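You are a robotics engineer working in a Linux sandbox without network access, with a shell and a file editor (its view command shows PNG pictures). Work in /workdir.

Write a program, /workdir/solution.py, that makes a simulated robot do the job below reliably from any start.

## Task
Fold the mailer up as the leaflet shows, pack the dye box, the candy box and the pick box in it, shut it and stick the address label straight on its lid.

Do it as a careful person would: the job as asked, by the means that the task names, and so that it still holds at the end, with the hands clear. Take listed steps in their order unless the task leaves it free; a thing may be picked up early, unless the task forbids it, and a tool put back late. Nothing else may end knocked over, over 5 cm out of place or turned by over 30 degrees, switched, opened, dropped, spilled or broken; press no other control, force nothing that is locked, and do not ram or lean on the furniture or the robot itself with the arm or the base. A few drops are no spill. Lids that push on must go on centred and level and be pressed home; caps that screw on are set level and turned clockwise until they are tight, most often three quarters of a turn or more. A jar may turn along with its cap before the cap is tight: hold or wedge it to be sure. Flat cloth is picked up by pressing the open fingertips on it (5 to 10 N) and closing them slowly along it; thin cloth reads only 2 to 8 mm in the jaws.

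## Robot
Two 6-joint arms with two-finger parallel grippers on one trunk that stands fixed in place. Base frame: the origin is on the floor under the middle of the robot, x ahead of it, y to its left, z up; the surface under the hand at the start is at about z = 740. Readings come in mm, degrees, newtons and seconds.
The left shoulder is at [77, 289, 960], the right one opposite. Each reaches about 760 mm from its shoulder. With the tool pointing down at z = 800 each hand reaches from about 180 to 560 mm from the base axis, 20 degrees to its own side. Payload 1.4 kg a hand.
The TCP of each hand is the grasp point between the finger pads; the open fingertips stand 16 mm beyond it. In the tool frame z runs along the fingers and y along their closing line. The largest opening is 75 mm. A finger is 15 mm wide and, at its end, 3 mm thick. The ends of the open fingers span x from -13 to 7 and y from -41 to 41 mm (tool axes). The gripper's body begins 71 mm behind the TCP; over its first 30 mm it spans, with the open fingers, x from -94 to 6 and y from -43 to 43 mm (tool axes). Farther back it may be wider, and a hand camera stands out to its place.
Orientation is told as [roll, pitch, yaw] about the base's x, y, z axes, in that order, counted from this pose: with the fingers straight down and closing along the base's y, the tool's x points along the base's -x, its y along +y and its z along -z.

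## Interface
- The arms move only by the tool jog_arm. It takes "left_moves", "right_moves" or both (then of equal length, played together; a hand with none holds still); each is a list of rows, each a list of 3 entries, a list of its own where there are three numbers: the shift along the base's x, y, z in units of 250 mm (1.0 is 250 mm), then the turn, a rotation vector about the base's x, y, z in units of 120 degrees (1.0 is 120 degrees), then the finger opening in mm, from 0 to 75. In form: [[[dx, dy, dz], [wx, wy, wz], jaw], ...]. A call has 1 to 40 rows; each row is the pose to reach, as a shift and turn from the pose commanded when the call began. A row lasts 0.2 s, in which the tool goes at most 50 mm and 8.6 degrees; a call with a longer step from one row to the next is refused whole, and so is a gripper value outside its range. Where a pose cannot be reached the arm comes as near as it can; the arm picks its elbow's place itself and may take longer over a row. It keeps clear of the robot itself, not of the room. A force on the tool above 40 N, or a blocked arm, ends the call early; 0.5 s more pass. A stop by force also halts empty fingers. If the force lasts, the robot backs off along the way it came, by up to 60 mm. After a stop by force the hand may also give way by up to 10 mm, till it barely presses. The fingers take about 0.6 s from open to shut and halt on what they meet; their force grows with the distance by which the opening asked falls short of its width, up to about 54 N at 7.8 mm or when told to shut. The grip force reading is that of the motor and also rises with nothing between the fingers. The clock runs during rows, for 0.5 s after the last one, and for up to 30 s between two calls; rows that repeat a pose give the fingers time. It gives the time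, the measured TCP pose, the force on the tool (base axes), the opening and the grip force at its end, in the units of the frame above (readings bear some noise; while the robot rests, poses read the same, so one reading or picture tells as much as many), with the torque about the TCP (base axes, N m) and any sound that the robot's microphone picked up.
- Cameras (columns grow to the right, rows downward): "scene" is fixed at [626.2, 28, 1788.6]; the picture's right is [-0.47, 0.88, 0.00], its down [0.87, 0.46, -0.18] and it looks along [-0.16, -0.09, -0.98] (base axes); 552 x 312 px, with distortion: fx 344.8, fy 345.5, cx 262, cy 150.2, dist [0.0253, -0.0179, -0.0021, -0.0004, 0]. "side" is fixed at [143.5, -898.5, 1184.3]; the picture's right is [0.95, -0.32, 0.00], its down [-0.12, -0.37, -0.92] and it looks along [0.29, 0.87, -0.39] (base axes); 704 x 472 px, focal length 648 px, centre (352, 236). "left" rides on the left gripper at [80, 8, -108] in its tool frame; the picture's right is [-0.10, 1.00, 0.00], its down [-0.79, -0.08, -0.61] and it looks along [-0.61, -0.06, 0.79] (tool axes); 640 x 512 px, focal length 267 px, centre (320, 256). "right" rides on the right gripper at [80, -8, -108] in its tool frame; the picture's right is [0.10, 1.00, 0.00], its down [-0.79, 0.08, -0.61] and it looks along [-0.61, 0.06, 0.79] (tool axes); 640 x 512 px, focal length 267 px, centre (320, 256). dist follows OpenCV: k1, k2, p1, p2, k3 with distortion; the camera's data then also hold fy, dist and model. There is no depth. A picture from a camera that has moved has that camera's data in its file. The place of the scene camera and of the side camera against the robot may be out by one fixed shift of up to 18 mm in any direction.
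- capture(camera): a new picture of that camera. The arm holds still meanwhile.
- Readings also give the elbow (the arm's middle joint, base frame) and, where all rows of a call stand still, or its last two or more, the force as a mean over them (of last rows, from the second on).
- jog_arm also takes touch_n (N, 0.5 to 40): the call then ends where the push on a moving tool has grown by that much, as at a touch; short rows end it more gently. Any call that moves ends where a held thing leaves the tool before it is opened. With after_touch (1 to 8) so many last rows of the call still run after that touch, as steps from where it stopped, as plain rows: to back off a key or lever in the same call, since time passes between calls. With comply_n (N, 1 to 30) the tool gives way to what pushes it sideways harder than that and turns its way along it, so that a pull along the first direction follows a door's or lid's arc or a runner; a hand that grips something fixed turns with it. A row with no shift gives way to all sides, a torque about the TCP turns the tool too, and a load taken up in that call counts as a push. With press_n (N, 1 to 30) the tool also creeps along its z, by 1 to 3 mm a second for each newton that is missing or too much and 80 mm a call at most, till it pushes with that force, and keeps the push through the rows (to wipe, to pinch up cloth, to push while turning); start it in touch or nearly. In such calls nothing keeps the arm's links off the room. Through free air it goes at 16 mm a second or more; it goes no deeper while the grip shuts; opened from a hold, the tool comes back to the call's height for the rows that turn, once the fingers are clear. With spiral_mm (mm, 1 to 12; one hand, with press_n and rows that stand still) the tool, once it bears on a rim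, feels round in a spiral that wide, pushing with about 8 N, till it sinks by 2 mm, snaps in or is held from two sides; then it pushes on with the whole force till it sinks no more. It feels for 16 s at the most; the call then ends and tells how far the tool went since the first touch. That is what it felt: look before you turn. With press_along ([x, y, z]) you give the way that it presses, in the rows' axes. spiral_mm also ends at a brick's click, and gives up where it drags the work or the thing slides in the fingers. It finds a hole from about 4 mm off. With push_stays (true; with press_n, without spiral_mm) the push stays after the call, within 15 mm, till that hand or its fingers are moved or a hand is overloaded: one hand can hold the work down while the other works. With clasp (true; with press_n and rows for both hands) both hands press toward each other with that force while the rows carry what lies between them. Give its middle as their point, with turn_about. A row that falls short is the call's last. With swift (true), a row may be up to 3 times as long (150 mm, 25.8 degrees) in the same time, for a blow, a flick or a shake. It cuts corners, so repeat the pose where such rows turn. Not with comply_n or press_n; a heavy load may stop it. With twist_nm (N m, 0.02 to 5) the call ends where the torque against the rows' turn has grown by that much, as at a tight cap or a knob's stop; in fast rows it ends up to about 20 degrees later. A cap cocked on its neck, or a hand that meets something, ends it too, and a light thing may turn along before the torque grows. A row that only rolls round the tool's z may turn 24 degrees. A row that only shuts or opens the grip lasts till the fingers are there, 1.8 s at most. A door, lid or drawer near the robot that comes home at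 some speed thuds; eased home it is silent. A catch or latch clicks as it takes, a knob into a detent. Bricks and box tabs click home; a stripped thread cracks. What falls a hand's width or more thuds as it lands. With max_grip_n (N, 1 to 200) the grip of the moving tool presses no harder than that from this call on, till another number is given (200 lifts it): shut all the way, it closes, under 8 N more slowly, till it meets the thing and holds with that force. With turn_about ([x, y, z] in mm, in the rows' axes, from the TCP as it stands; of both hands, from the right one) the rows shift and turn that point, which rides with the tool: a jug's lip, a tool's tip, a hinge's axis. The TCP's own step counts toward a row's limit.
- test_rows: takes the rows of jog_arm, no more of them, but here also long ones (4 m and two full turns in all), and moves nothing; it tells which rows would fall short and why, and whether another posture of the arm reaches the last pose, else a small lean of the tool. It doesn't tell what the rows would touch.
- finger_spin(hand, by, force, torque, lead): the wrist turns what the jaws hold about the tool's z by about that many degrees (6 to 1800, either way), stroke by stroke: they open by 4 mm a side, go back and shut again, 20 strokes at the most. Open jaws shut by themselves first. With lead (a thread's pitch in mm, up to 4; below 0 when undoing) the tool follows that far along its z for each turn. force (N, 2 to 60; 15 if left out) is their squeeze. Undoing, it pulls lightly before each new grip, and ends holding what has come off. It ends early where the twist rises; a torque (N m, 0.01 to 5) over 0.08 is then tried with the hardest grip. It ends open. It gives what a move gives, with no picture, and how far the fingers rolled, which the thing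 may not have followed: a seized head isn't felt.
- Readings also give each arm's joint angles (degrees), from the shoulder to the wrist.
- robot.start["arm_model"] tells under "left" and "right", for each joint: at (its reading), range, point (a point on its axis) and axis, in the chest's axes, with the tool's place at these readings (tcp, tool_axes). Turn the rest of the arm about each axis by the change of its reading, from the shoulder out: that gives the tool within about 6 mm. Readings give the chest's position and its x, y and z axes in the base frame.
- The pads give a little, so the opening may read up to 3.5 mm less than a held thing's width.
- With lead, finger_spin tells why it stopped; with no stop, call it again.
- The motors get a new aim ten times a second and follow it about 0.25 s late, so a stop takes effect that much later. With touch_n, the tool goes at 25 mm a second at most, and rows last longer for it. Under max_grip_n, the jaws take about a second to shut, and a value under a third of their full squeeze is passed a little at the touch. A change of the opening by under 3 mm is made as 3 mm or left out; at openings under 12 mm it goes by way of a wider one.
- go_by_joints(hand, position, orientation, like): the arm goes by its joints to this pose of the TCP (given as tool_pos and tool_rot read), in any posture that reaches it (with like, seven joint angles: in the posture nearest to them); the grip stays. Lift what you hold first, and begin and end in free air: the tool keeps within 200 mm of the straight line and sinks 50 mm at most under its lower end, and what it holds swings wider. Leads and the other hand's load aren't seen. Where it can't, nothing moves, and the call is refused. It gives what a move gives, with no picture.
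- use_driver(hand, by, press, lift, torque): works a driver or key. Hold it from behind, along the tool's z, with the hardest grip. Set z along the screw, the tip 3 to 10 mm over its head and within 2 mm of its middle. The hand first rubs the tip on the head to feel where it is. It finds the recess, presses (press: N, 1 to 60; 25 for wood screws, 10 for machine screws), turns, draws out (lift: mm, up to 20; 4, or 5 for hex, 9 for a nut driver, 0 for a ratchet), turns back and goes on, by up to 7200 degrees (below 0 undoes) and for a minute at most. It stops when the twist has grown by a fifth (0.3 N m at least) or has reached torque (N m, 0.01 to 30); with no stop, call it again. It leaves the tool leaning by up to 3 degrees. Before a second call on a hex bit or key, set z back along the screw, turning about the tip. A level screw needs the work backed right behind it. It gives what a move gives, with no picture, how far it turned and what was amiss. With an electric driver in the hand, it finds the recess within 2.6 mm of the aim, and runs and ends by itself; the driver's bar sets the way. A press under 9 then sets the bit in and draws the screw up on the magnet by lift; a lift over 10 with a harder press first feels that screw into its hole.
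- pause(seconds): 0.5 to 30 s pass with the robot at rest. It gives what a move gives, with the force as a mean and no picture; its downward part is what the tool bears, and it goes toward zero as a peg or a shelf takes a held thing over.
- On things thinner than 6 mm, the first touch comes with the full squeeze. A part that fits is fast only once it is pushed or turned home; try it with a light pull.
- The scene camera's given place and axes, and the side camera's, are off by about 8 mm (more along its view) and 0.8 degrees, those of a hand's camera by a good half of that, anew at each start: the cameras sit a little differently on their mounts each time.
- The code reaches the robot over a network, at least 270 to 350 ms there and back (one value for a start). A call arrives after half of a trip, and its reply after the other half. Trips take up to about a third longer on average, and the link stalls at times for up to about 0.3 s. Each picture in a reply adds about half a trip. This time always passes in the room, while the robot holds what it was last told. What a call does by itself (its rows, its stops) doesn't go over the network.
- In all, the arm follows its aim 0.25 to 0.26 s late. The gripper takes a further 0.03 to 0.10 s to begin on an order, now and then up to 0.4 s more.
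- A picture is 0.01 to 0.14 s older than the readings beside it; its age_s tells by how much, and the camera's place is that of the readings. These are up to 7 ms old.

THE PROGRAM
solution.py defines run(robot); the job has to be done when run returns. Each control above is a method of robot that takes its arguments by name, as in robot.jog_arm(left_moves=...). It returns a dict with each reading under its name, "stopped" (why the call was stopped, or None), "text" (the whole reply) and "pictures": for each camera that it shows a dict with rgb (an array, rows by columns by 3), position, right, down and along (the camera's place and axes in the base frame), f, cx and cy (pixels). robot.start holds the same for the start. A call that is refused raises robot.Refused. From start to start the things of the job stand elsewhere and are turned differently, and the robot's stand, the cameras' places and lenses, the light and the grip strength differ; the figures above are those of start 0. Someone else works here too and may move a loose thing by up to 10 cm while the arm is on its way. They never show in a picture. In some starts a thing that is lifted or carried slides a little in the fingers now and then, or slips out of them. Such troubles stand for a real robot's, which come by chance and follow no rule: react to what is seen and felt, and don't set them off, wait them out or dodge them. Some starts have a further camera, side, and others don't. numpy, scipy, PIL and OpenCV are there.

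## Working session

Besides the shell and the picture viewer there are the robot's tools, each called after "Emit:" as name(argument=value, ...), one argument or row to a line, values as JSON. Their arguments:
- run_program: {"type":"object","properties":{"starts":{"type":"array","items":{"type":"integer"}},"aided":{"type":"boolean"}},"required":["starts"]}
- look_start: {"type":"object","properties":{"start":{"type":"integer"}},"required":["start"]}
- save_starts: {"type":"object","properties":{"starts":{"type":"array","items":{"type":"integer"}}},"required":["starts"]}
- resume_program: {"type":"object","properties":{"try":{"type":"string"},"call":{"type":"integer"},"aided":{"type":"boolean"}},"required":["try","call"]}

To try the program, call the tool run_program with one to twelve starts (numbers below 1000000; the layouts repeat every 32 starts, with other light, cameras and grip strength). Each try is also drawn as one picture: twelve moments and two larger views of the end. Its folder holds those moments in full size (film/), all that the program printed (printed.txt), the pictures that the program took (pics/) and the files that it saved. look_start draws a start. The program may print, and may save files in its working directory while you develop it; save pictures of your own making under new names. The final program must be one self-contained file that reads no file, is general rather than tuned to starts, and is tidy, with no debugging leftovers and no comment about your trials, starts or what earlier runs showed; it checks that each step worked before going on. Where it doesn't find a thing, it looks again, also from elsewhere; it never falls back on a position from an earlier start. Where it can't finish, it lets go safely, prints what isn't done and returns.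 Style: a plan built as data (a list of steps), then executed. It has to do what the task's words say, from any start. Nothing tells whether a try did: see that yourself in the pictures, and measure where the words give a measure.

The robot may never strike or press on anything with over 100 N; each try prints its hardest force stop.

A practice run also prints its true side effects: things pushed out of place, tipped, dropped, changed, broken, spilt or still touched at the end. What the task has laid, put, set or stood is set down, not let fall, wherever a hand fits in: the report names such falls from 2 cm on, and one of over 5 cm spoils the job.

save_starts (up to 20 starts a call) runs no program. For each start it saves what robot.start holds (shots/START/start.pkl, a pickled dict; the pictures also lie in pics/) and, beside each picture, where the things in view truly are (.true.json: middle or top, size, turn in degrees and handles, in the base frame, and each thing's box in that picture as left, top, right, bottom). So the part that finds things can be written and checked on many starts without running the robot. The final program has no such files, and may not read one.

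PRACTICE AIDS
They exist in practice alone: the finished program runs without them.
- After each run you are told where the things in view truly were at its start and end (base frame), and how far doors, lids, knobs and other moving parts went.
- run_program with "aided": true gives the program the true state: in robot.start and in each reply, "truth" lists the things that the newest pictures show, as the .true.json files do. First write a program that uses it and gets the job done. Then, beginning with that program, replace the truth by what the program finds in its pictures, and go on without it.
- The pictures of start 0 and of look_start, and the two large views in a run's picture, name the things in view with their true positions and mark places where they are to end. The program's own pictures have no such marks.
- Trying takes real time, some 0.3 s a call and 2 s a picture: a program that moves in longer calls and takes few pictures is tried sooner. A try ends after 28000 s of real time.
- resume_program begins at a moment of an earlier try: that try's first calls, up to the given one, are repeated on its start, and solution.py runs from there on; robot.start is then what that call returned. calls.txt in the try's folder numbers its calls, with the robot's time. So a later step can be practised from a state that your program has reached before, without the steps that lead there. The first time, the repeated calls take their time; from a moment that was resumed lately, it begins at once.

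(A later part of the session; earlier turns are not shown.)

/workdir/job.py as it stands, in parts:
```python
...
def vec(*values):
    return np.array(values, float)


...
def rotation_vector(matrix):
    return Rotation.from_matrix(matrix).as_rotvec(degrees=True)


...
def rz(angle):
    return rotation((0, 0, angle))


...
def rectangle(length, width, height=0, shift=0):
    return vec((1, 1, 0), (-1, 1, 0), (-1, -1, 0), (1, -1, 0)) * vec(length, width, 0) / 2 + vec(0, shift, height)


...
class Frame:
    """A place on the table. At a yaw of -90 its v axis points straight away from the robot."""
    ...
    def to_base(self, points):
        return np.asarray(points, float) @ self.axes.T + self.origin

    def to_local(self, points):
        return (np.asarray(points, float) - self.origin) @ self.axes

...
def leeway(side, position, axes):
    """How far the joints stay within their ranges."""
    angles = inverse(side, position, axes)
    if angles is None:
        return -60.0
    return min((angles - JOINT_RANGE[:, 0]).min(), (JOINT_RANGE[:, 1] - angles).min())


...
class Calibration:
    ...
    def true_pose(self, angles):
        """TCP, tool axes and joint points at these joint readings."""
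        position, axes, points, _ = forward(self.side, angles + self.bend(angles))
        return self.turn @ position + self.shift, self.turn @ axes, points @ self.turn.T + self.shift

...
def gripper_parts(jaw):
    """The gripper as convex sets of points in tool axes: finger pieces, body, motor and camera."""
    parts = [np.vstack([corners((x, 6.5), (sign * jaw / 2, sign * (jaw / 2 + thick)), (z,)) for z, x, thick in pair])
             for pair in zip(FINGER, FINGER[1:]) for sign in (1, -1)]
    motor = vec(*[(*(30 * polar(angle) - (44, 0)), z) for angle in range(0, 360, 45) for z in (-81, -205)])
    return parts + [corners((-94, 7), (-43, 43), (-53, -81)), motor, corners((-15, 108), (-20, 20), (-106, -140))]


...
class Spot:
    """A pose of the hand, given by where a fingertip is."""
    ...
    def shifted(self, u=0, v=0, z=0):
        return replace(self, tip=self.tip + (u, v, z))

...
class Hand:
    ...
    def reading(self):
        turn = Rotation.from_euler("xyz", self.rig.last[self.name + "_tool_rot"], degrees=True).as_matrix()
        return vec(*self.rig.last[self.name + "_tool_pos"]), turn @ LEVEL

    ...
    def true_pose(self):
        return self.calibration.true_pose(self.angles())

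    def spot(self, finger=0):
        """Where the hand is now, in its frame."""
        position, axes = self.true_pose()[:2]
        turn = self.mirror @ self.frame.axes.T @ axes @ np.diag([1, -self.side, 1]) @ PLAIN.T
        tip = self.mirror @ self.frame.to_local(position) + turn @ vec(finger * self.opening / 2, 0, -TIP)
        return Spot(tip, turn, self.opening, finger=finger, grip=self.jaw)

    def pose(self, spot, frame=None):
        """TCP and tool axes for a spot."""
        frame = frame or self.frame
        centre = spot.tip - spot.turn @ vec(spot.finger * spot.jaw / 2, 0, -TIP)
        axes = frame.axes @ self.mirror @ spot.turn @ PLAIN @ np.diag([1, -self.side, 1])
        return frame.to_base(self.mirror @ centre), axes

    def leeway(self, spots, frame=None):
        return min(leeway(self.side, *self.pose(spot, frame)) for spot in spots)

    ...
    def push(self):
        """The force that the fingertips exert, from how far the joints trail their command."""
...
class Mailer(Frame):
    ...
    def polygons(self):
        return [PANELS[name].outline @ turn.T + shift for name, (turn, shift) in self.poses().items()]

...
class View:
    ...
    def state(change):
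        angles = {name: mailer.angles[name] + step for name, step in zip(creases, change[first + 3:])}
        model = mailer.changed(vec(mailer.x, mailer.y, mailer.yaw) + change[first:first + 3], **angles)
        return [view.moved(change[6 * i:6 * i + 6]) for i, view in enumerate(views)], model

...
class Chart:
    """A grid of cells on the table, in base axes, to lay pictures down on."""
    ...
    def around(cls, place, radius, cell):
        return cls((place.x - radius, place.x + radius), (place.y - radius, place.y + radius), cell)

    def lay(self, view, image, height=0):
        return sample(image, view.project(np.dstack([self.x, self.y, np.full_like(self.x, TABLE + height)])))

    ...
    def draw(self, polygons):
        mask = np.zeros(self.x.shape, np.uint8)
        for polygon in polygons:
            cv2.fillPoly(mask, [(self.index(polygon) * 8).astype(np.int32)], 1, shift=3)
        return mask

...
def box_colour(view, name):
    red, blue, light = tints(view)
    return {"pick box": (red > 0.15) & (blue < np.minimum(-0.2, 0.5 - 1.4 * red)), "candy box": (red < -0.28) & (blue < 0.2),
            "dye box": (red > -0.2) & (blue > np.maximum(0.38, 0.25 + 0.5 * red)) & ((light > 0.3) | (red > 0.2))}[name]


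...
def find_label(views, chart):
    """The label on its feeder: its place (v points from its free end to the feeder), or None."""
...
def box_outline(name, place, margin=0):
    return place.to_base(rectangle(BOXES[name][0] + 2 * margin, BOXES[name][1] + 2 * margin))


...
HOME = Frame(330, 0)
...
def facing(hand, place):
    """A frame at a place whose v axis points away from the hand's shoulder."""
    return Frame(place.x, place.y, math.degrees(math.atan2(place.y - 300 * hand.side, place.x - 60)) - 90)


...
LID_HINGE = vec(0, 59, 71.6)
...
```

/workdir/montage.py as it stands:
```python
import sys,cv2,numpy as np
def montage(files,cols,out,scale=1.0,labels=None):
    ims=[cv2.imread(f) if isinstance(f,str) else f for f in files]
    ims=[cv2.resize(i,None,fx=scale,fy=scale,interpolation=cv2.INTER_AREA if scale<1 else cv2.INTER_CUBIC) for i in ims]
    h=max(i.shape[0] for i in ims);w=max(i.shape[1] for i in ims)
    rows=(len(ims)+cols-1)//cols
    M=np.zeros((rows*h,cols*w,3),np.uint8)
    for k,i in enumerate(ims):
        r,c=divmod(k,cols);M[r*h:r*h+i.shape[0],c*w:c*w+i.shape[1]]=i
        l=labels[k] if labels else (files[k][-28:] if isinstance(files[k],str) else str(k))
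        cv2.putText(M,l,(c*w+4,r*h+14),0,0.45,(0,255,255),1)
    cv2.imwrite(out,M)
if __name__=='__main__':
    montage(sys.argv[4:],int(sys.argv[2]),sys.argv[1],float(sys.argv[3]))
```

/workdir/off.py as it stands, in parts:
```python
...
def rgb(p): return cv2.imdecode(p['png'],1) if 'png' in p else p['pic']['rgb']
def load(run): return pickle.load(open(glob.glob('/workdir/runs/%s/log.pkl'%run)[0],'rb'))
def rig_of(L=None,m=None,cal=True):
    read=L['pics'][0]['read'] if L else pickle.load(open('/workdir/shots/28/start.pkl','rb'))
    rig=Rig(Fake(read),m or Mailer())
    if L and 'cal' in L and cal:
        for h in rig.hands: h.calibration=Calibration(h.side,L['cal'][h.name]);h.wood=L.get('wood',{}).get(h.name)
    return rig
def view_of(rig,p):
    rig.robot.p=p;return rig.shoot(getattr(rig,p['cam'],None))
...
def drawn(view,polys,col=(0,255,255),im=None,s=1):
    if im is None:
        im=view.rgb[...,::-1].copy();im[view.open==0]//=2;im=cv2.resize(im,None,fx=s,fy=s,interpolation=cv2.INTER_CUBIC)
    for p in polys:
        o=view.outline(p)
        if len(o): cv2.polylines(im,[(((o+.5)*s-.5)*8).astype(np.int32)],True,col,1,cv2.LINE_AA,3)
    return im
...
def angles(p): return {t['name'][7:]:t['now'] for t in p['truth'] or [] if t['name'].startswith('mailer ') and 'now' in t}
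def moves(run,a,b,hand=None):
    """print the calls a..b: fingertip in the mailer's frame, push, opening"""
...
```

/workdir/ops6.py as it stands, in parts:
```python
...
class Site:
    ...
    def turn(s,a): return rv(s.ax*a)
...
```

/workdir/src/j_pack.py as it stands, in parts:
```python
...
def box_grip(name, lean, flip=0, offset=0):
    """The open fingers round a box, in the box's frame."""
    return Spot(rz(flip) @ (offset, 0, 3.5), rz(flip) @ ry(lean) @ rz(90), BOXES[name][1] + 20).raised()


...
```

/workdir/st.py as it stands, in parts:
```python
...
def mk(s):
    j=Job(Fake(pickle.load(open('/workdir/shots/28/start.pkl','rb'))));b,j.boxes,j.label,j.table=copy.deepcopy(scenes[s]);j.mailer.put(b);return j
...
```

```bash
cd /workdir; sed -n 2370,2382p job.py; cat > t.py <<'E'
from off import *
for s,a,b in ((2,686,712),(6,638,664),(9,639,662),(20,618,648),(28,658,668)):
    run='135_start%d'%s;L=load(run);rig=rig_of(L);h=rig.right
    p=[p for p in L['pics'] if p['n']>a and p['cam']=='right'][0];t=[t for t in p['truth'] if t['name']=='address label'][0]
    v=view_of(rig,p);j=state(run,23);f=find_label([v],Chart.around(j.label,130,2.0))
    print('==',s,'true',t['centre'],t['yaw'],'found',f,'survey',j.label, 'mailer err',j.mailer.x-[t for q in L['pics'] if q['n']<=a for t in q['truth'] or [] if t['name']=='mailer'][-1]['centre'][0])
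    h.frame=f;ms=L['moves']
    for k,m in enumerate(ms):
        if a<m['n']<a+10:
            rig.last=m['read'];h.aim=ms[k+1]['aim']['right'];sp=h.spot()
            print(m['n'],[w for w in m['where'] if w.split(':')[0] not in('go','follow','send','call')][-1],sp.tip.round(1),'lean',rotation_vector(sp.turn@rz(-90)).round(),'jaw %.1f'%h.opening,h.push().round(),vec(*m['read']['right_contact_force']).round(),str(m['read']['stopped'] or '')[:30],[str(v)[:100] for k,v in m['read'].items() if 'reach' in k])
E
python3 t.py
```

```text
    lean = max(range(40, 76, 5), key=lambda lean: min(hand.leeway(spots(lean), job.label), 8) - abs(lean - 55) / 10)
    with hand.working_in(job.label):
        hand.travel(spots(lean)[0])
        hand.go(spots(lean)[1], rest=1)
        hand.go(label_hold(lean, 44), speed=50, rest=2)
        hand.go(label_hold(lean), rest=6, max_grip_n=200)
        hand.go(label_hold(lean, peeled=10), label_hold(lean, peeled=20).shifted(z=4), speed=10, spin=10, rest=2)
        hand.go(label_hold(lean, peeled=20).shifted(z=25), label_hold(lean).shifted(v=-20, z=90), speed=30, rest=1)
    view = job.rig.shoot(hand)
    if view.cover([job.label.to_base(rectangle(LABEL, LABEL, LABEL_HEIGHT))], (white(view) - 0.5) * view.open) > 0:
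        raise Trouble("the label has stayed on the feeder")

== 2 true [457.0, -404.0, 815.0] -84.0 found Frame(x=np.float64(468.0), y=np.float64(-400.5475495332694), yaw=np.float64(-83.5)) survey Frame(x=np.float64(466.0), y=np.float64(-402.5475495332694), yaw=np.float64(-81.5)) mailer err 9.931460387217669
687 travel:411 [ 10.2  15.4 151.8] lean [  12.    9. -109.] jaw 75.0 [ 0. -1. -2.] [-5.  2. -0.]  []
689 travel:411 [ 36.9 -67.7 155. ] lean [39.  0. -1.] jaw 44.0 [ 2.  5. -1.] [ 1. -1. -0.]  []
690 take_label:2374 [ 34.1 -62.2  85.4] lean [39.  0.  0.] jaw 44.0 [ 4.  9. -6.] [-2.  1.  2.]  []
691 take_label:2375 [ 34.5 -26.9  85.6] lean [39.  0.  0.] jaw 44.0 [ 3.  6. -4.] [-3.  0.  1.]  []
692 take_label:2376 [ 35.8 -29.8  91.3] lean [39.  0. -0.] jaw 0.0 [0. 0. 0.] [ 2. -1. -1.] stopped in row 2 (right hand): []
694 nudge:420 [ 35.9 -30.   92.3] lean [39.  0. -0.] jaw 0.0 [ 1.  3. -5.] [ 7. -2. -4.]  []
695 grip:417 [ 35.9 -30.   92.4] lean [39. -0. -0.] jaw 0.0 [ 1.  3. -5.] [ 6. -3. -5.]  []
== 6 true [575.0, -322.0, 815.0] -87.0 found Frame(x=np.float64(564.0), y=np.float64(-319.9451070748935), yaw=np.float64(-89.0)) survey Frame(x=np.float64(566.0), y=np.float64(-319.9451070748935), yaw=np.float64(-89.5)) mailer err -9.155696003724415
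639 travel:411 [  0.7   4.3 153.8] lean [ 19.  19. -91.] jaw 75.1 [ 1. -0. -2.] [-7. -0. -1.]  []
641 travel:411 [ 35.3 -72.2 147.9] lean [54.  0. -2.] jaw 44.0 [-1.  1.  2.] [ 4.  1. -1.]  []
642 take_label:2374 [ 33.5 -66.4  82.8] lean [54.  0. -1.] jaw 44.0 [ 4. 16. -6.] [-1. -0.  3.]  []
643 take_label:2375 [ 34.4 -28.1  86.9] lean [55.  0. -0.] jaw 44.0 [ 3. 11. -7.] [-2.  0.  1.]  []
644 take_label:2376 [ 40.6 -29.4  88.7] lean [55. -3.  1.] jaw 0.0 [0. 0. 0.] [ 8. -1. -5.] stopped in row 2 (right hand): []
646 nudge:420 [ 39.9 -28.7  87.5] lean [55. -3.  1.] jaw 0.0 [-2. -8.  5.] [-3. -1.  2.]  []
647 grip:417 [ 40.  -28.6  87.5] lean [55. -3.  1.] jaw 0.0 [-2. -8.  5.] [-4.  0.  2.]  []
== 9 true [625.0, -429.0, 815.0] -97.0 found Frame(x=np.float64(610.0), y=np.float64(-428.92919131738563), yaw=np.float64(-99.5)) survey Frame(x=np.float64(610.0), y=np.float64(-426.92919131738563), yaw=np.float64(-94.0)) mailer err -8.636456438668915
640 travel:411 [ -3.1 -13.9 152.3] lean [ 30.  28. -89.] jaw 74.8 [ 0. -1. -1.] [-6.  1. -1.]  []
642 travel:411 [ 35.8 -74.4 144.9] lean [53.  0. -2.] jaw 43.7 [-0.  3.  2.] [ 4. -0. -2.]  []
643 take_label:2374 [ 36.4 -65.3  82.2] lean [54.  0. -1.] jaw 43.7 [1. 4. 1.] [-2. -0.  2.]  []
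644 take_label:2375 [ 35.2 -28.   86. ] lean [56.  0. -0.] jaw 43.7 [ 1.  4. -4.] [-4.  1.  1.]  []
645 take_label:2376 [ 38.8 -32.5  87.9] lean [54. -2. -0.] jaw 0.0 [0. 0. 0.] [-8.  5.  7.] stopped in row 2 (right hand): []
647 nudge:420 [ 38.9 -32.7  88. ] lean [54. -2. -0.] jaw 0.0 [ 0.  1. -1.] [-6.  4.  8.]  []
648 grip:417 [ 38.9 -32.7  88. ] lean [54. -2. -0.] jaw 0.0 [ 0.  1. -1.] [-6.  3.  6.]  []
== 20 true [651.0, -428.0, 815.0] -86.0 found Frame(x=np.float64(646.0), y=np.float64(-424.5271882842219), yaw=np.float64(-87.0)) survey Frame(x=np.float64(646.0), y=np.float64(-426.5271882842219), yaw=np.float64(-86.0)) mailer err -2.64046638409377
619 travel:411 [ -2.2 -13.6 152.4] lean [  33.   26. -101.] jaw 75.0 [ 0. -1. -1.] [-7.  2. -1.]  []
621 travel:411 [ 34.3 -68.3 151.8] lean [39.  0. -1.] jaw 44.0 [-1. -1.  3.] [ 5. -1. -1.]  []
622 take_label:2374 [ 34.1 -63.1  86.3] lean [40. -0. -0.] jaw 44.0 [ 1.  5. -4.] [-1.  0.  2.]  []
623 take_label:2375 [ 33.6 -23.5  90.4] lean [41. -0.  1.] jaw 43.7 [ 0.  0. -3.] [-5.  1.  1.]  []
624 take_label:2376 [ 33.8 -24.2  88.9] lean [41.  0.  0.] jaw 0.0 [ 1.  0. -2.] [-4.  1.  0.]  []
625 take_label:2377 [ 27.9 -28.   90.3] lean [ 39. -18.   6.] jaw 0.0 [-2. -3.  4.] [ 4. -3. -1.]  []
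626 take_label:2378 [ 35.  -45.3 174.3] lean [40. -1.  0.] jaw 0.0 [-3. -6.  4.] [-0.  1. -3.]  []
== 28 true [557.0, -285.0, 815.0] -121.0 found Frame(x=np.float64(554.0), y=np.float64(-281.9542454461215), yaw=np.float64(-121.5)) survey Frame(x=np.float64(554.0), y=np.float64(-283.9542454461215), yaw=np.float64(-122.5)) mailer err -3.684128569382949
659 travel:411 [  1.1   1.5 153.6] lean [ 12.  23. -55.] jaw 74.8 [ 1. -1. -1.] [-6. -1. -1.]  []
661 travel:411 [ 37.  -74.4 144. ] lean [52. -0. -0.] jaw 43.8 [-3.  9.  3.] [ 3.  1. -2.]  []
662 take_label:2374 [ 33.5 -65.1  82.6] lean [54. -0. -0.] jaw 43.8 [-1.  8. -1.] [-0.  1.  3.]  []
663 take_label:2375 [ 37.6 -30.2  82.3] lean [55. -0. -1.] jaw 43.8 [-1.  3. -0.] [-3. -2.  2.]  []
664 take_label:2376 [ 38.7 -31.3  87.4] lean [56. -2. -1.] jaw 0.0 [-1. 14. -7.] [-9.  8.  9.]  []
665 take_label:2377 [ 33.  -31.6  94.5] lean [ 55. -19.   8.] jaw 0.0 [ 0.  8. -2.] [-7.  0.  3.]  []
666 take_label:2378 [ 35.3 -47.8 173.3] lean [55. -1.  0.] jaw 0.0 [-1. -2.  0.] [ 1.  1. -3.]  []
```

```bash
cd /workdir; cat > t.py <<'E'
from off import *
ims=[];names=[]
for s,a in ((2,686),(6,638),(9,639),(20,618),(28,658)):
    run='135_start%d'%s;L=load(run);rig=rig_of(L);h=rig.right
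    p=[p for p in L['pics'] if p['n']>a and p['cam']=='right'][0]
    v=view_of(rig,p);j=state(run,23);f=find_label([v],Chart.around(j.label,130,2.0))
    ims.append(drawn(v,[f.to_base(rectangle(95,95,75)),f.to_base(rectangle(120,118,75,35))])[:330,120:560]);names.append(str(s))
    print([t for t in p['truth'] if 'label' in t['name']])
    if s==20:
        p=[p for p in L['pics'] if p['n']>a and p['cam']=='right'][1];v=view_of(rig,p);ims.append(drawn(v,[f.to_base(rectangle(95,95,75))])[:330,120:560]);names.append('20 after')
montage(ims,3,'v/a.png',1,names)
E
python3 t.py
```

```text
[{'name': 'address label', 'centre': [457.0, -404.0, 815.0], 'size': [95.0, 95.0, 0.0], 'yaw': -84.0, 'tilt': 0, 'foot_top_z': [814.0, 816.0]}, {'name': 'label feeder', 'centre': [492.0, -401.0, 777.0], 'size': [120.0, 118.0, 75.0], 'yaw': -84.0, 'tilt': 0, 'foot_top_z': [740.0, 815.0]}]
[{'name': 'address label', 'centre': [575.0, -322.0, 815.0], 'size': [95.0, 95.0, 0.0], 'yaw': -87.0, 'tilt': 0, 'foot_top_z': [814.0, 816.0]}, {'name': 'label feeder', 'centre': [610.0, -320.0, 777.0], 'size': [120.0, 118.0, 75.0], 'yaw': -87.0, 'tilt': 0, 'foot_top_z': [740.0, 815.0]}]
[{'name': 'address label', 'centre': [625.0, -429.0, 815.0], 'size': [95.0, 95.0, 0.0], 'yaw': -97.0, 'tilt': 0, 'foot_top_z': [814.0, 816.0]}, {'name': 'label feeder', 'centre': [660.0, -433.0, 777.0], 'size': [120.0, 118.0, 75.0], 'yaw': -97.0, 'tilt': 0, 'foot_top_z': [740.0, 815.0]}]
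[{'name': 'address label', 'centre': [651.0, -428.0, 815.0], 'size': [95.0, 95.0, 0.0], 'yaw': -86.0, 'tilt': 0, 'foot_top_z': [814.0, 816.0]}, {'name': 'label feeder', 'centre': [687.0, -425.0, 777.0], 'size': [120.0, 118.0, 75.0], 'yaw': -86.0, 'tilt': 0, 'foot_top_z': [740.0, 815.0]}]
[{'name': 'address label', 'centre': [557.0, -285.0, 815.0], 'size': [95.0, 95.0, 0.0], 'yaw': -121.0, 'tilt': 0, 'foot_top_z': [814.0, 816.0]}, {'name': 'label feeder', 'centre': [587.0, -303.0, 777.0], 'size': [120.0, 118.0, 75.0], 'yaw': -121.0, 'tilt': 0, 'foot_top_z': [740.0, 815.0]}]
```

View /workdir/v/a.png

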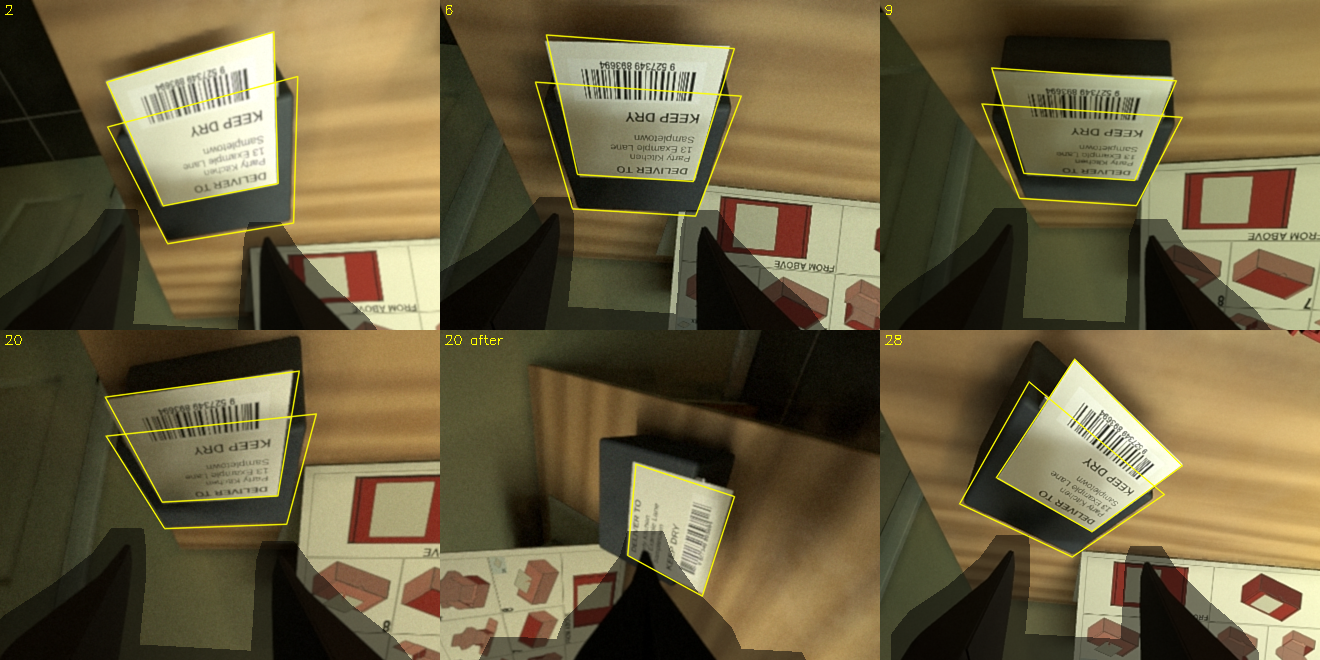

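```bash
cd /workdir; cat > t.py <<'E'
from off import *
ims=[];names=[]
for s,ps in ((6,(113,115,116)),(28,(108,109,111))):
    run='135_start%d'%s;L=load(run);rig=rig_of(L)
    for i in ps:
        p=L['pics'][i];v=view_of(rig,p);m=p['mailer'];t=[t for t in p['truth'] if t['name']=='address label']
        polys=[]
        if t: t=t[0];tm=[q for q in p['truth'] if q['name']=='mailer'];print(t);polys=[Frame(t['centre'][0]+(-10 if s==6 else -3),t['centre'][1],t['yaw']).to_base(rectangle(95,95,t['centre'][2]-740))]
        ims.append(drawn(v,polys)[:400,60:580]);names.append('%d p%d %s'%(s,i,p['cam']))
montage(ims,3,'v/a.png',.85,names)
E
python3 t.py
```

```text
{'name': 'address label', 'centre': [445.0, -82.0, 853.0], 'size': [95.0, 95.0, 0.0], 'yaw': -96.0, 'tilt': 28, 'foot_top_z': [827.0, 879.0]}
{'name': 'address label', 'centre': [450.0, -84.0, 811.0], 'size': [95.0, 95.0, 0.0], 'yaw': -100.0, 'tilt': 2, 'foot_top_z': [809.0, 814.0]}
{'name': 'address label', 'centre': [450.0, -84.0, 811.0], 'size': [95.0, 95.0, 0.0], 'yaw': -100.0, 'tilt': 2, 'foot_top_z': [809.0, 814.0]}
{'name': 'address label', 'centre': [424.0, -87.0, 848.0], 'size': [95.0, 95.0, 0.0], 'yaw': -91.0, 'tilt': 40, 'foot_top_z': [815.0, 882.0]}
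{'name': 'address label', 'centre': [433.0, -89.0, 811.0], 'size': [95.0, 95.0, 0.0], 'yaw': -97.0, 'tilt': 2, 'foot_top_z': [809.0, 814.0]}
{'name': 'address label', 'centre': [433.0, -89.0, 811.0], 'size': [95.0, 95.0, 0.0], 'yaw': -97.0, 'tilt': 2, 'foot_top_z': [809.0, 814.0]}
```

View /workdir/v/a.png

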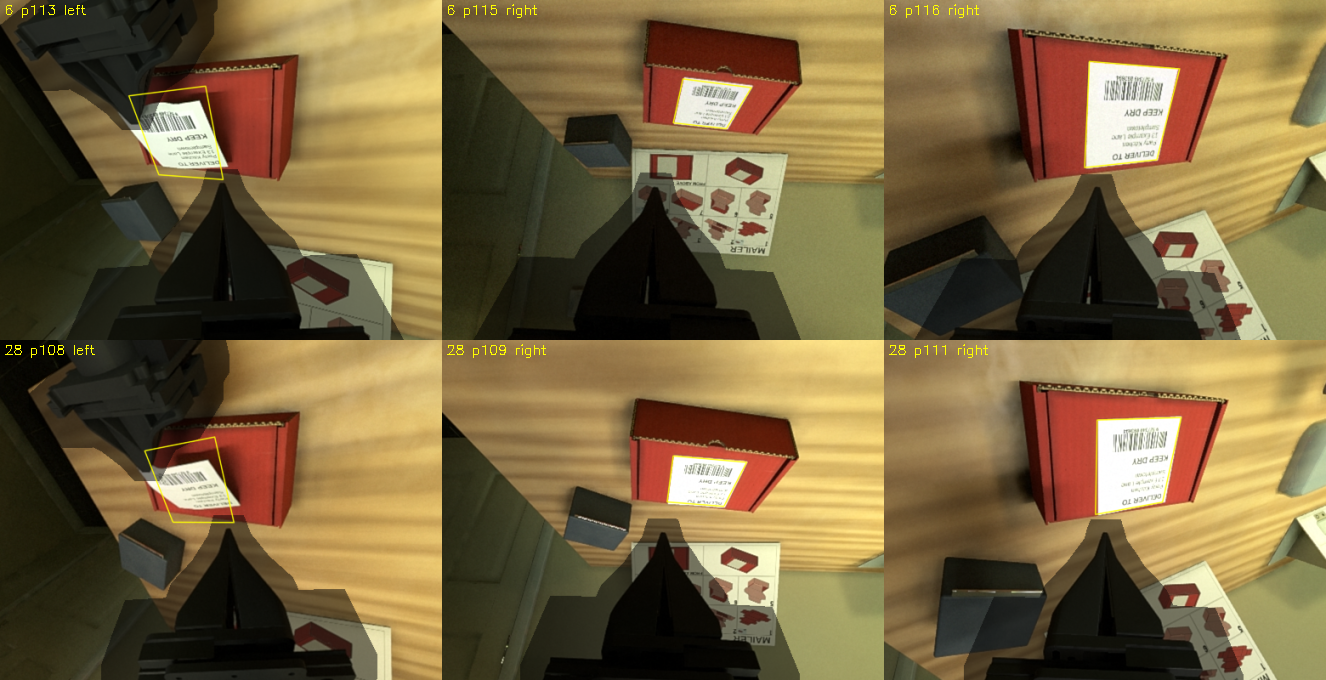

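```bash
cd /workdir; cat > t.py <<'E'
from off import *
for s in (0,5,3,27,9,15):
    run='135_start%d'%s;L=load(run);last={}
    print('==',s)
    for i,p in enumerate(L['pics']):
        for t in p['truth'] or []:
            if t['name'].endswith(' box'):
                c=(*t['centre'][:2],t['yaw'])
                if t['name'] not in last or np.abs(vec(*c)-last[t['name']]).max()>3: print('  p%d n%d'%(i,p['n']),t['name'],c,t['centre'][2],t['tilt'],end=';')
                last[t['name']]=c
    j=state(run,2);print('\n',{k:(round(v.x),round(v.y),round(v.yaw)) for k,v in j.boxes.items()})
E
python3 t.py
```

```text
== 0
  p0 n3 dye box (301.0, 245.0, -142.0) 748.0 0;  p0 n3 candy box (424.0, 231.0, 67.0) 748.0 0;  p0 n3 pick box (357.0, -392.0, 43.0) 748.0 0;  p23 n61 dye box (291.0, 272.0, 90.0) 748.0 0;  p26 n76 pick box (304.0, -374.0, -89.0) 748.0 0;  p29 n91 candy box (653.0, 270.0, 31.0) 748.0 0;  p36 n147 dye box (291.0, 276.0, 93.0) 748.0 0;  p80 n489 pick box (395.0, -91.0, -12.0) 862.0 1;  p81 n496 pick box (423.0, -96.0, -12.0) 751.0 0;  p86 n513 candy box (745.0, 258.0, 33.0) 748.0 0;  p91 n539 candy box (751.0, 257.0, 32.0) 748.0 0;  p95 n563 candy box (758.0, 256.0, 32.0) 748.0 0;  p97 n575 candy box (767.0, 255.0, 32.0) 748.0 0;
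 {'pick box': (299, -371, 90), 'candy box': (647, 268, 210), 'dye box': (285, 271, 90)}
== 5
  p0 n3 dye box (354.0, 125.0, 36.0) 748.0 0;  p0 n3 candy box (649.0, 111.0, -82.0) 748.0 0;  p0 n3 pick box (461.0, -430.0, 54.0) 748.0 0;  p22 n59 dye box (579.0, 206.0, -121.0) 748.0 0;  p25 n75 candy box (583.0, 73.0, -83.0) 748.0 0;  p27 n87 candy box (641.0, 134.0, -32.0) 748.0 0;  p72 n461 pick box (407.0, -92.0, -7.0) 864.0 0;  p73 n468 pick box (434.0, -98.0, -8.0) 751.0 0;  p78 n485 candy box (726.0, 162.0, -21.0) 748.0 0;  p83 n512 candy box (733.0, 161.0, -21.0) 748.0 0;  p85 n532 candy box (740.0, 159.0, -21.0) 748.0 0;  p95 n625 candy box (724.0, 157.0, -21.0) 748.0 0;  p97 n645 candy box (731.0, 155.0, -21.0) 748.0 0;
 {'pick box': (462, -425, 234), 'candy box': (634, 140, 152), 'dye box': (576, 212, 234)}
== 3
  p0 n3 dye box (614.0, 205.0, -121.0) 748.0 0;  p0 n3 candy box (496.0, 313.0, -177.0) 748.0 0;  p0 n3 pick box (371.0, -345.0, -115.0) 748.0 0;  p22 n59 pick box (427.0, -361.0, 180.0) 748.0 0;  p26 n76 dye box (598.0, 254.0, -119.0) 748.0 0;  p72 n464 pick box (333.0, -29.0, -179.0) 862.0 1;  p73 n471 pick box (361.0, -32.0, 180.0) 751.0 0;
 {'pick box': (428, -360, 0), 'candy box': (494, 308, 0), 'dye box': (600, 252, 242)}
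== 27
  p0 n3 dye box (214.0, 136.0, 129.0) 748.0 0;  p0 n3 candy box (519.0, 64.0, -149.0) 748.0 0;  p0 n3 pick box (203.0, -453.0, 71.0) 748.0 0;  p21 n55 pick box (247.0, -472.0, 73.0) 748.0 0;  p24 n70 dye box (594.0, 208.0, 59.0) 748.0 0;  p27 n84 candy box (621.0, 325.0, -120.0) 748.0 0;
 {'pick box': (248, -470, 254), 'candy box': (618, 330, 58), 'dye box': (592, 212, 54)}
== 9
  p0 n3 dye box (545.0, 92.0, -158.0) 748.0 0;  p0 n3 candy box (645.0, 35.0, -104.0) 748.0 0;  p0 n3 pick box (450.0, -480.0, 39.0) 748.0 0;  p23 n62 dye box (630.0, 153.0, -175.0) 748.0 0;  p25 n74 candy box (548.0, 49.0, -105.0) 748.0 0;  p26 n84 candy box (540.0, 57.0, -105.0) 748.0 0;  p28 n96 candy box (272.0, 168.0, 93.0) 748.0 0;  p72 n450 pick box (392.0, -92.0, -7.0) 863.0 1;  p73 n457 pick box (421.0, -101.0, -9.0) 751.0 0;  p78 n477 candy box (316.0, 122.0, 63.0) 748.0 0;  p81 n487 candy box (399.0, -90.0, -8.0) 864.0 0;  p82 n495 candy box (317.0, 123.0, 62.0) 748.0 0;  p86 n508 candy box (398.0, -93.0, -10.0) 863.0 1;  p87 n515 candy box (425.0, -100.0, -10.0) 767.0 0;  p92 n530 dye box (393.0, -95.0, 171.0) 864.0 1;  p93 n537 dye box (423.0, -97.0, 172.0) 782.0 0;  p100 n582 dye box (420.0, -98.0, 172.0) 782.0 0;  p106 n617 dye box (418.0, -90.0, 171.0) 782.0 0;  p106 n617 candy box (421.0, -93.0, -11.0) 767.0 0;  p106 n617 pick box (416.0, -93.0, -9.0) 751.0 0;
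 {'pick box': (436, -479, 216), 'candy box': (264, 168, 270), 'dye box': (619, 149, 182)}
== 15
  p0 n3 dye box (541.0, 154.0, -116.0) 748.0 0;  p0 n3 candy box (685.0, 100.0, 16.0) 748.0 0;  p0 n3 pick box (513.0, -445.0, 111.0) 748.0 0;  p22 n60 dye box (632.0, 191.0, -180.0) 748.0 0;  p24 n72 candy box (644.0, 87.0, 16.0) 748.0 0;  p26 n84 candy box (560.0, 234.0, 58.0) 748.0 0;
 {'pick box': (522, -440, 290), 'candy box': (562, 239, 238), 'dye box': (637, 199, 182)}
```

```bash
cd /workdir; cat > t.py <<'E'
from off import *
def mv(run,a,b,hand,fr):
    L=load(run);rig=rig_of(L);ms=L['moves'];h=getattr(rig,hand);h.frame=fr
    for k,m in enumerate(ms):
        if a<=m['n']<=b:
            rig.last=m['read'];h.aim=ms[k+1]['aim'][hand];sp=h.spot();p,ax,_=h.true_pose()
            print(m['n'],[w for w in m['where'] if w.split(':')[0] not in('go','follow','send','call')][-1],(p+16*ax[:,2]).round(),'z',ax[:,2].round(2),'jaw %.0f'%h.opening,'lee %.0f'%leeway(h.side,*h.reading()),h.angles().round(),h.push().round(),vec(*m['read'][hand+'_contact_force']).round(),[str(v)[:100] for k,v in m['read'].items() if 'reach' in k])
np.set_printoptions(precision=2)
mv('135_start0',513,540,'left',HOME)
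mv('135_start5',496,513,'left',HOME)
E
python3 t.py
```

```text
514 travel:411 [678. 263. 819.] z [ 0.73 -0.04 -0.68] jaw 75 lee 54 [ 3. 51. 76.  3. 90.  4.] [-0. -1.  4.] [ 6. -1. -2.] []
516 travel:411 [616. 268. 903.] z [ 0.59 -0.03 -0.81] jaw 75 lee 49 [ 3. 39. 71. 31. 90.  4.] [-0. -4.  4.] [-2. -0. -3.] []
518 travel:411 [738. 255. 830.] z [ 0.71 -0.04 -0.71] jaw 20 lee 18 [ 0. 69. 40. 23. 87. 45.] [-0. -0. -0.] [-8.  0. -1.] []
519 drag_box:2016 [737. 256. 775.] z [ 0.7  -0.04 -0.71] jaw 20 lee 22 [ 0. 73. 44. 16. 87. 46.] [-2.  6. -4.] [-9. -0.  2.] []
520 settle:467 [741. 256. 763.] z [ 0.71 -0.04 -0.7 ] jaw 20 lee 22 [ 0. 74. 44. 13. 87. 46.] [ 1. -5. -3.] [-7.  0.  5.] []
521 settle:467 [740. 256. 762.] z [ 0.71 -0.04 -0.7 ] jaw 20 lee 22 [ 0. 74. 44. 13. 87. 46.] [ 0. -2. -4.] [-8.  0.  5.] []
522 settle:467 [742. 256. 762.] z [ 0.71 -0.04 -0.7 ] jaw 20 lee 22 [ 0. 75. 44. 13. 87. 46.] [ 0. -3. -3.] [-8.  1.  5.] []
523 settle:467 [743. 256. 762.] z [ 0.72 -0.04 -0.7 ] jaw 20 lee 22 [ 0. 75. 44. 13. 87. 46.] [ 1. -4. -4.] [3. 0. 6.] []
524 drag_box:2018 [661. 245. 750.] z [ 0.7  -0.03 -0.72] jaw 20 lee 61 [ 2. 57. 83. -7. 89. 47.] [ 1. -7.  3.] [ 8.  1. -1.] []
525 drag_box:2019 [666. 243. 828.] z [ 0.71 -0.04 -0.7 ] jaw 20 lee 59 [ 2. 48. 81.  3. 88. 47.] [ 1. -6.  4.] [ 3.  1. -1.] []
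526 travel:411 [627. 243. 832.] z [ 0.59 -0.06 -0.81] jaw 75 lee 53 [ 5. 46. 75. 20. 89.  4.] [ 1. -4.  4.] [-1.  0. -1.] []
528 travel:411 [677. 258. 824.] z [ 0.73 -0.05 -0.68] jaw 75 lee 54 [ 3. 50. 76.  3. 89.  4.] [ 0.  5. -2.] [-4.  0.  1.] []
530 travel:411 [744. 260. 832.] z [ 0.72 -0.03 -0.69] jaw 20 lee 16 [-0. 70. 38. 24. 88. 44.] [-0. -5.  1.] [-7. -1. -0.] []
531 drag_box:2016 [741. 259. 777.] z [ 0.7  -0.04 -0.71] jaw 20 lee 19 [-0. 74. 41. 17. 87. 46.] [-2.  8. -5.] [-1.  0.  1.] []
532 settle:467 [745. 259. 763.] z [ 0.72 -0.04 -0.7 ] jaw 20 lee 20 [-0. 75. 42. 13. 87. 46.] [ 1. -8. -1.] [ 4. -0.  4.] []
533 settle:467 [745. 259. 763.] z [ 0.72 -0.04 -0.7 ] jaw 20 lee 20 [-0. 75. 42. 13. 87. 46.] [ 1. -5. -3.] [ 0. -0.  4.] []
534 settle:467 [745. 258. 762.] z [ 0.72 -0.04 -0.7 ] jaw 20 lee 20 [-0. 75. 42. 13. 87. 46.] [ 0. -4. -3.] [-8.  0.  7.] []
535 settle:467 [745. 259. 762.] z [ 0.72 -0.04 -0.7 ] jaw 20 lee 20 [-0. 75. 42. 13. 87. 46.] [-0. -3. -5.] [-0.  0.  7.] []
536 drag_box:2018 [664. 247. 750.] z [ 0.7  -0.03 -0.71] jaw 20 lee 61 [ 2. 57. 83. -7. 89. 47.] [ 1. -9.  4.] [ 5. -0. -2.] []
537 drag_box:2019 [668. 245. 827.] z [ 0.71 -0.04 -0.7 ] jaw 20 lee 58 [ 1. 48. 80.  4. 89. 47.] [ 1. -7.  5.] [ 0.  1. -2.] []
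538 travel:411 [629. 246. 831.] z [ 0.58 -0.06 -0.81] jaw 75 lee 52 [ 5. 47. 74. 20. 88.  4.] [ 1. -3.  4.] [ 1. -0. -3.] []
540 travel:411 [683. 254. 824.] z [ 0.73 -0.06 -0.68] jaw 75 lee 51 [ 3. 52. 73.  5. 89.  4.] [ 0.  5. -2.] [-8.  0.  2.] []
496 settle:467 [724. 168. 762.] z [ 0.7  -0.14 -0.7 ] jaw 20 lee 18 [ 8. 77. 40. 18. 87. 43.] [ 1. -2. -3.] [-9.  0.  5.] []
497 settle:467 [724. 168. 761.] z [ 0.7  -0.14 -0.7 ] jaw 20 lee 18 [ 8. 77. 40. 18. 87. 43.] [ 0. -1. -4.] [-7.  1.  5.] []
498 settle:467 [724. 168. 761.] z [ 0.7  -0.14 -0.7 ] jaw 20 lee 18 [ 8. 77. 40. 18. 87. 43.] [-0. -1. -5.] [-4.  1.  7.] []
499 drag_box:2018 [672. 155. 749.] z [ 0.68 -0.14 -0.72] jaw 20 lee 46 [10. 64. 68.  5. 88. 45.] [ 2. -3.  1.] [5. 1. 1.] []
500 drag_box:2019 [679. 153. 827.] z [ 0.7  -0.14 -0.7 ] jaw 20 lee 42 [10. 57. 64. 13. 88. 45.] [ 3. -6.  5.] [ 1. -0. -3.] []
501 travel:411 [639. 159. 831.] z [ 0.57 -0.15 -0.81] jaw 75 lee 36 [13. 56. 58. 31. 89.  2.] [ 2. -3.  4.] [-0.  0. -2.] []
503 travel:411 [725. 168. 834.] z [ 0.7  -0.14 -0.7 ] jaw 20 lee 10 [ 8. 72. 32. 30. 87. 42.] [-1.  2. -3.] [-8.  2.  0.] []
504 drag_box:2016 [722. 168. 775.] z [ 0.69 -0.13 -0.71] jaw 20 lee 16 [ 8. 76. 38. 22. 87. 43.] [-2.  5. -3.] [1. 0. 1.] []
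505 settle:467 [726. 168. 762.] z [ 0.7  -0.14 -0.7 ] jaw 20 lee 17 [ 8. 77. 39. 18. 87. 44.] [ 2. -6. -1.] [-4.  1.  2.] []
506 settle:467 [726. 168. 761.] z [ 0.7  -0.14 -0.7 ] jaw 20 lee 17 [ 8. 77. 39. 18. 87. 43.] [ 1. -5. -3.] [-9.  0.  5.] []
507 settle:467 [726. 168. 761.] z [ 0.7  -0.14 -0.7 ] jaw 19 lee 17 [ 8. 77. 39. 18. 87. 43.] [ 1. -3. -4.] [-9.  2.  6.] []
508 settle:467 [728. 167. 761.] z [ 0.71 -0.14 -0.69] jaw 19 lee 17 [ 8. 77. 39. 17. 87. 43.] [ 2. -6. -3.] [ 3. -1.  6.] []
509 drag_box:2018 [675. 154. 749.] z [ 0.69 -0.14 -0.71] jaw 20 lee 45 [10. 65. 67.  4. 88. 45.] [ 3. -6.  3.] [ 9. -1. -1.] []
510 drag_box:2019 [681. 152. 827.] z [ 0.7  -0.14 -0.7 ] jaw 20 lee 41 [10. 57. 63. 14. 88. 45.] [ 3. -6.  5.] [ 4. -1. -2.] []
511 travel:411 [642. 159. 831.] z [ 0.57 -0.15 -0.81] jaw 75 lee 34 [13. 57. 56. 31. 88.  2.] [ 2. -2.  4.] [ 0. -1. -2.] []
513 travel:411 [728. 165. 831.] z [ 0.7  -0.14 -0.7 ] jaw 20 lee 7 [ 8. 74. 29. 31. 87. 43.] [-2.  3. -2.] [-9.  2.  1.] []
```

```bash
cd /workdir; grep -n "def rake" -A22 old/src_134/j_pack.py; cat > t.py <<'E'
from st import *
j=mk(0);h=j.rig.left;j.boxes={}
name='candy box'
for x,y in ((700,260),(745,258),(780,258),(726,160),(750,100),(700,30)):
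    out=''
    for yaw in range(-90,90,15):
        f=Frame(x,y,yaw)
        best=max((h.leeway([g,g.shifted(z=60)],f),lean,off) for lean in range(-60,61,10) for flip in (0,180) for off in (0,-25,25) for g in [box_grip(name,lean,flip,off)] if (np.vstack(gripper_parts(70))@h.pose(g,f)[1].T+h.pose(g,f)[0])[:,2].min()>TABLE)
        fr=facing(h,f);far=fr.to_local(box_outline(name,f))[:,1].max()
        rk=max((h.leeway([g,g.shifted(z=30)],fr),lean,yw) for lean in range(30,66,5) for yw in (0,90,-90) for g in [Spot((0,far+8,6),rx(lean)@rz(yw))] if (np.vstack(gripper_parts(0))@h.pose(g,fr)[1].T+h.pose(g,fr)[0])[:,2].min()>TABLE)
        out+=' %d:%.0f/%.0f'%(yaw,best[0],rk[0])
    print(x,y,out)
E
python3 t.py
```

```text
112:def rake(job, hand, name):
113-    """Draws a far box toward the shoulder with the fingertips."""
114-    frame = facing(hand, job.boxes[name])
115-    behind = frame.to_local(box_outline(name, job.boxes[name]))[:, 1].max() + 16
116-    pull = np.clip(math.hypot(frame.x - 60, frame.y - 300 * hand.side) - 450, 50, 130) + 16
117-    spots = [Spot((0, behind, 4), rx(lean), 36).raised() for lean in range(10, 46, 3)]
118-    spot = next((spot for spot in spots if hand.leeway([spot, spot.shifted(z=40)], frame) > 2), spots[-1])
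119-    with hand.working_in(frame):
120-        hand.travel(spot.shifted(v=-60, z=100))
121-        hand.go(spot.shifted(z=40), rest=1)
122-        hand.go(spot, speed=40, rest=1)
123-        hand.go(spot.shifted(v=-pull), speed=40, rest=1)
124-        hand.go(spot.shifted(v=14 - pull), spot.shifted(v=14 - pull, z=80), speed=80)
125-    job.boxes[name] = Frame(*frame.to_base((0, 16 - pull, 0))[:2], job.boxes[name].yaw)
126-
127-
128-def packing_demands(job, hand, name):
129-    """What each of the two grips asks by which a box can go straight into the mailer."""
130-    near = job.table.clear_of(others(job, name))
131-    return {flip: box_demand(job, hand, name, packing_grip(name, flip), near) for flip in (0, 180)}
132-
133-
134-def best_parking(job, hand, name, area):
700 260  -90:-60/31 -75:-60/31 -60:-60/31 -45:31/31 -30:49/31 -15:57/31 0:59/31 15:54/31 30:42/31 45:15/31 60:-60/31 75:-60/31
745 258  -90:-60/29 -75:-60/22 -60:-60/16 -45:-60/12 -30:23/12 -15:35/15 0:37/18 15:31/13 30:8/12 45:-60/14 60:-60/19 75:-60/25
780 258  -90:-60/-60 -75:-60/-60 -60:-60/-60 -45:-60/-60 -30:-60/-60 -15:1/-60 0:9/-60 15:-60/-60 30:-60/-60 45:-60/-60 60:-60/-60 75:-60/-60
726 160  -90:-60/29 -75:-60/24 -60:-60/20 -45:16/18 -30:35/19 -15:41/23 0:38/21 15:26/18 30:-60/19 45:-60/22 60:-60/27 75:-60/30
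750 100  -90:-60/-60 -75:-60/-60 -60:-60/-60 -45:-60/-60 -30:4/-60 -15:13/-60 0:-3/-60 15:-60/-60 30:-60/-60 45:-60/-60 60:-60/-60 75:-60/-60
700 30  -90:-60/12 -75:-60/3 -60:-60/-60 -45:21/-5 -30:32/6 -15:31/5 0:20/-5 15:-60/-60 30:-60/3 45:-60/12 60:-60/21 75:-60/21
```

```bash
cd /workdir; cat > t.py <<'E'
from off import *
run='135_start3';L=load(run);rig=rig_of(L)
print([(i,p['n'],p['cam']) for i,p in enumerate(L['pics'])][68:])
ims=[];names=[]
for i in (73,74,75,76,77,78):
    p=L['pics'][i];v=view_of(rig,p);m=p['mailer']
    if p['cam']=='scene': ims.append(v.rgb[...,::-1].copy());names.append('scene');continue
    im=drawn(v,m.polygons());im[box_colour(v,'pick box')>0]=(255,0,255);ims.append(im);names.append('p%d n%d'%(i,p['n']))
    chart=Chart.around(m,180,2.0);colour = ndimage.binary_opening(chart.lay(v, box_colour(v, 'pick box') * v.open, LID_HINGE[2]) > 0.5, np.ones((2, 2)))
    print(i,[4 * int((colour & (chart.draw([m.to_base(area)]) > 0)).sum()) for area in (rectangle(190, 116), rectangle(150, 36, shift=-81))])
montage(ims,3,'v/a.png',.7,names)
moves(run,464,497)
E
python3 t.py
```

```text
[(68, 430, 'left'), (69, 453, 'right'), (70, 456, 'right'), (71, 458, 'right'), (72, 464, 'right'), (73, 471, 'right'), (74, 473, 'right'), (75, 475, 'right'), (76, 478, 'right'), (77, 480, 'right'), (78, 481, 'scene'), (79, 492, 'right'), (80, 494, 'right'), (81, 497, 'scene'), (82, 507, 'scene'), (83, 508, 'side')]
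73 [676, 144]
74 [536, 336]
75 [216, 0]
76 [1444, 0]
77 [1100, 40]
465 1007 put_in_mailer:2120  r tip [ 2.5 -9.2 91.3] jaw 43.7 push [-2.  2. -2.] F [-3. -2. -0.]  
466 1009 miss:460  r tip [ 0.6 -7.4 21.6] jaw 43.7 push [-1.  3. -6.] F [-0.  0.  1.]  
467 1011 set_box_down:1953  r tip [ 1.9 -9.1  8.2] jaw 43.7 push [-1.  2. -7.] F [-3. -3.  2.]  
468 1014 grip:417  r tip [ 2.1 -8.9  8.6] jaw 56.6 push [-2.  3. -8.] F [ 0. -1.  0.]  
469 1016 set_box_down:1957  r tip [ -1.8 -34.5 103.8] jaw 56.6 push [ 3. -4.  8.] F [ 0. -0. -1.]  
470 1018 travel:411  r tip [  58.7 -108.4  169.8] jaw 0.0 push [ 1. -1.  3.] F [1. 3. 1.]  
472 1021 travel:411  r tip [  76.1 -160.2  215.1] jaw 0.0 push [1. 0. 0.] F [ 0.  1. -1.]  
474 1026 travel:411  r tip [ 11.4 -56.2 150.5] jaw 0.0 push [-0. -1. -1.] F [-3. -3. -1.]  
476 1030 travel:411  r tip [308.8 -40.5 200.8] jaw 0.0 push [ 0.  1. -1.] F [-4. -1. -2.]  
477 1034 travel:411  r tip [  7.5 -19.4  99.4] jaw 74.7 push [-1. -0.  0.] F [-5. -3. -0.]  
479 1037 travel:411  r tip [ 28.3 -47.4 230.6] jaw 74.7 push [ 1. -1.  1.] F [ 2.  1. -1.]  
482 1040 nudge:420  l tip [373.5 -31.9 200.8] jaw 20.4 push [-1. -0.  8.] F [ 1.  0. -3.]  
483 1042 grip:417  l tip [373.2 -31.9 202.1] jaw 48.5 push [-1. -0.  5.] F [ 3.  1. -0.]  
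484 1043 nudge:420   
485 1044 anchor:501   
486 1045 nudge:420  r tip [ 28.1 -47.7 233.8] jaw 74.7 push [ 1. -1.  3.] F [-2. -1. -2.]  
487 1047 grip:417  r tip [ 27.8 -48.6 233.5] jaw 74.7 push [ 1. -1.  3.] F [-1. -1. -2.]  
488 1048 nudge:420   
489 1049 anchor:501   
490 1052 travel:411  r tip [305.8 -36.7 199.3] jaw 74.7 push [ 0. -1.  2.] F [-3.  0. -1.]  
491 1054 travel:411  r tip [  62.3 -115.2  167.1] jaw 0.0 push [0. 0. 3.] F [-1. -3. -1.]  
493 1059 travel:411  r tip [  9.9 -57.3 150.4] jaw 0.0 push [ 0. -1. -0.] F [-3. -3. -2.]  
495 1063 travel:411  r tip [307.8 -37.2 199.5] jaw 0.0 push [-0. -1.  1.] F [-5. -0. -1.]  
496 1067 travel:411  r tip [  9.1 -10.5 167.7] jaw 74.7 push [0. 0. 0.] F [ 0. -1. -1.]  stopped in row 14 (right hand): the forc
```

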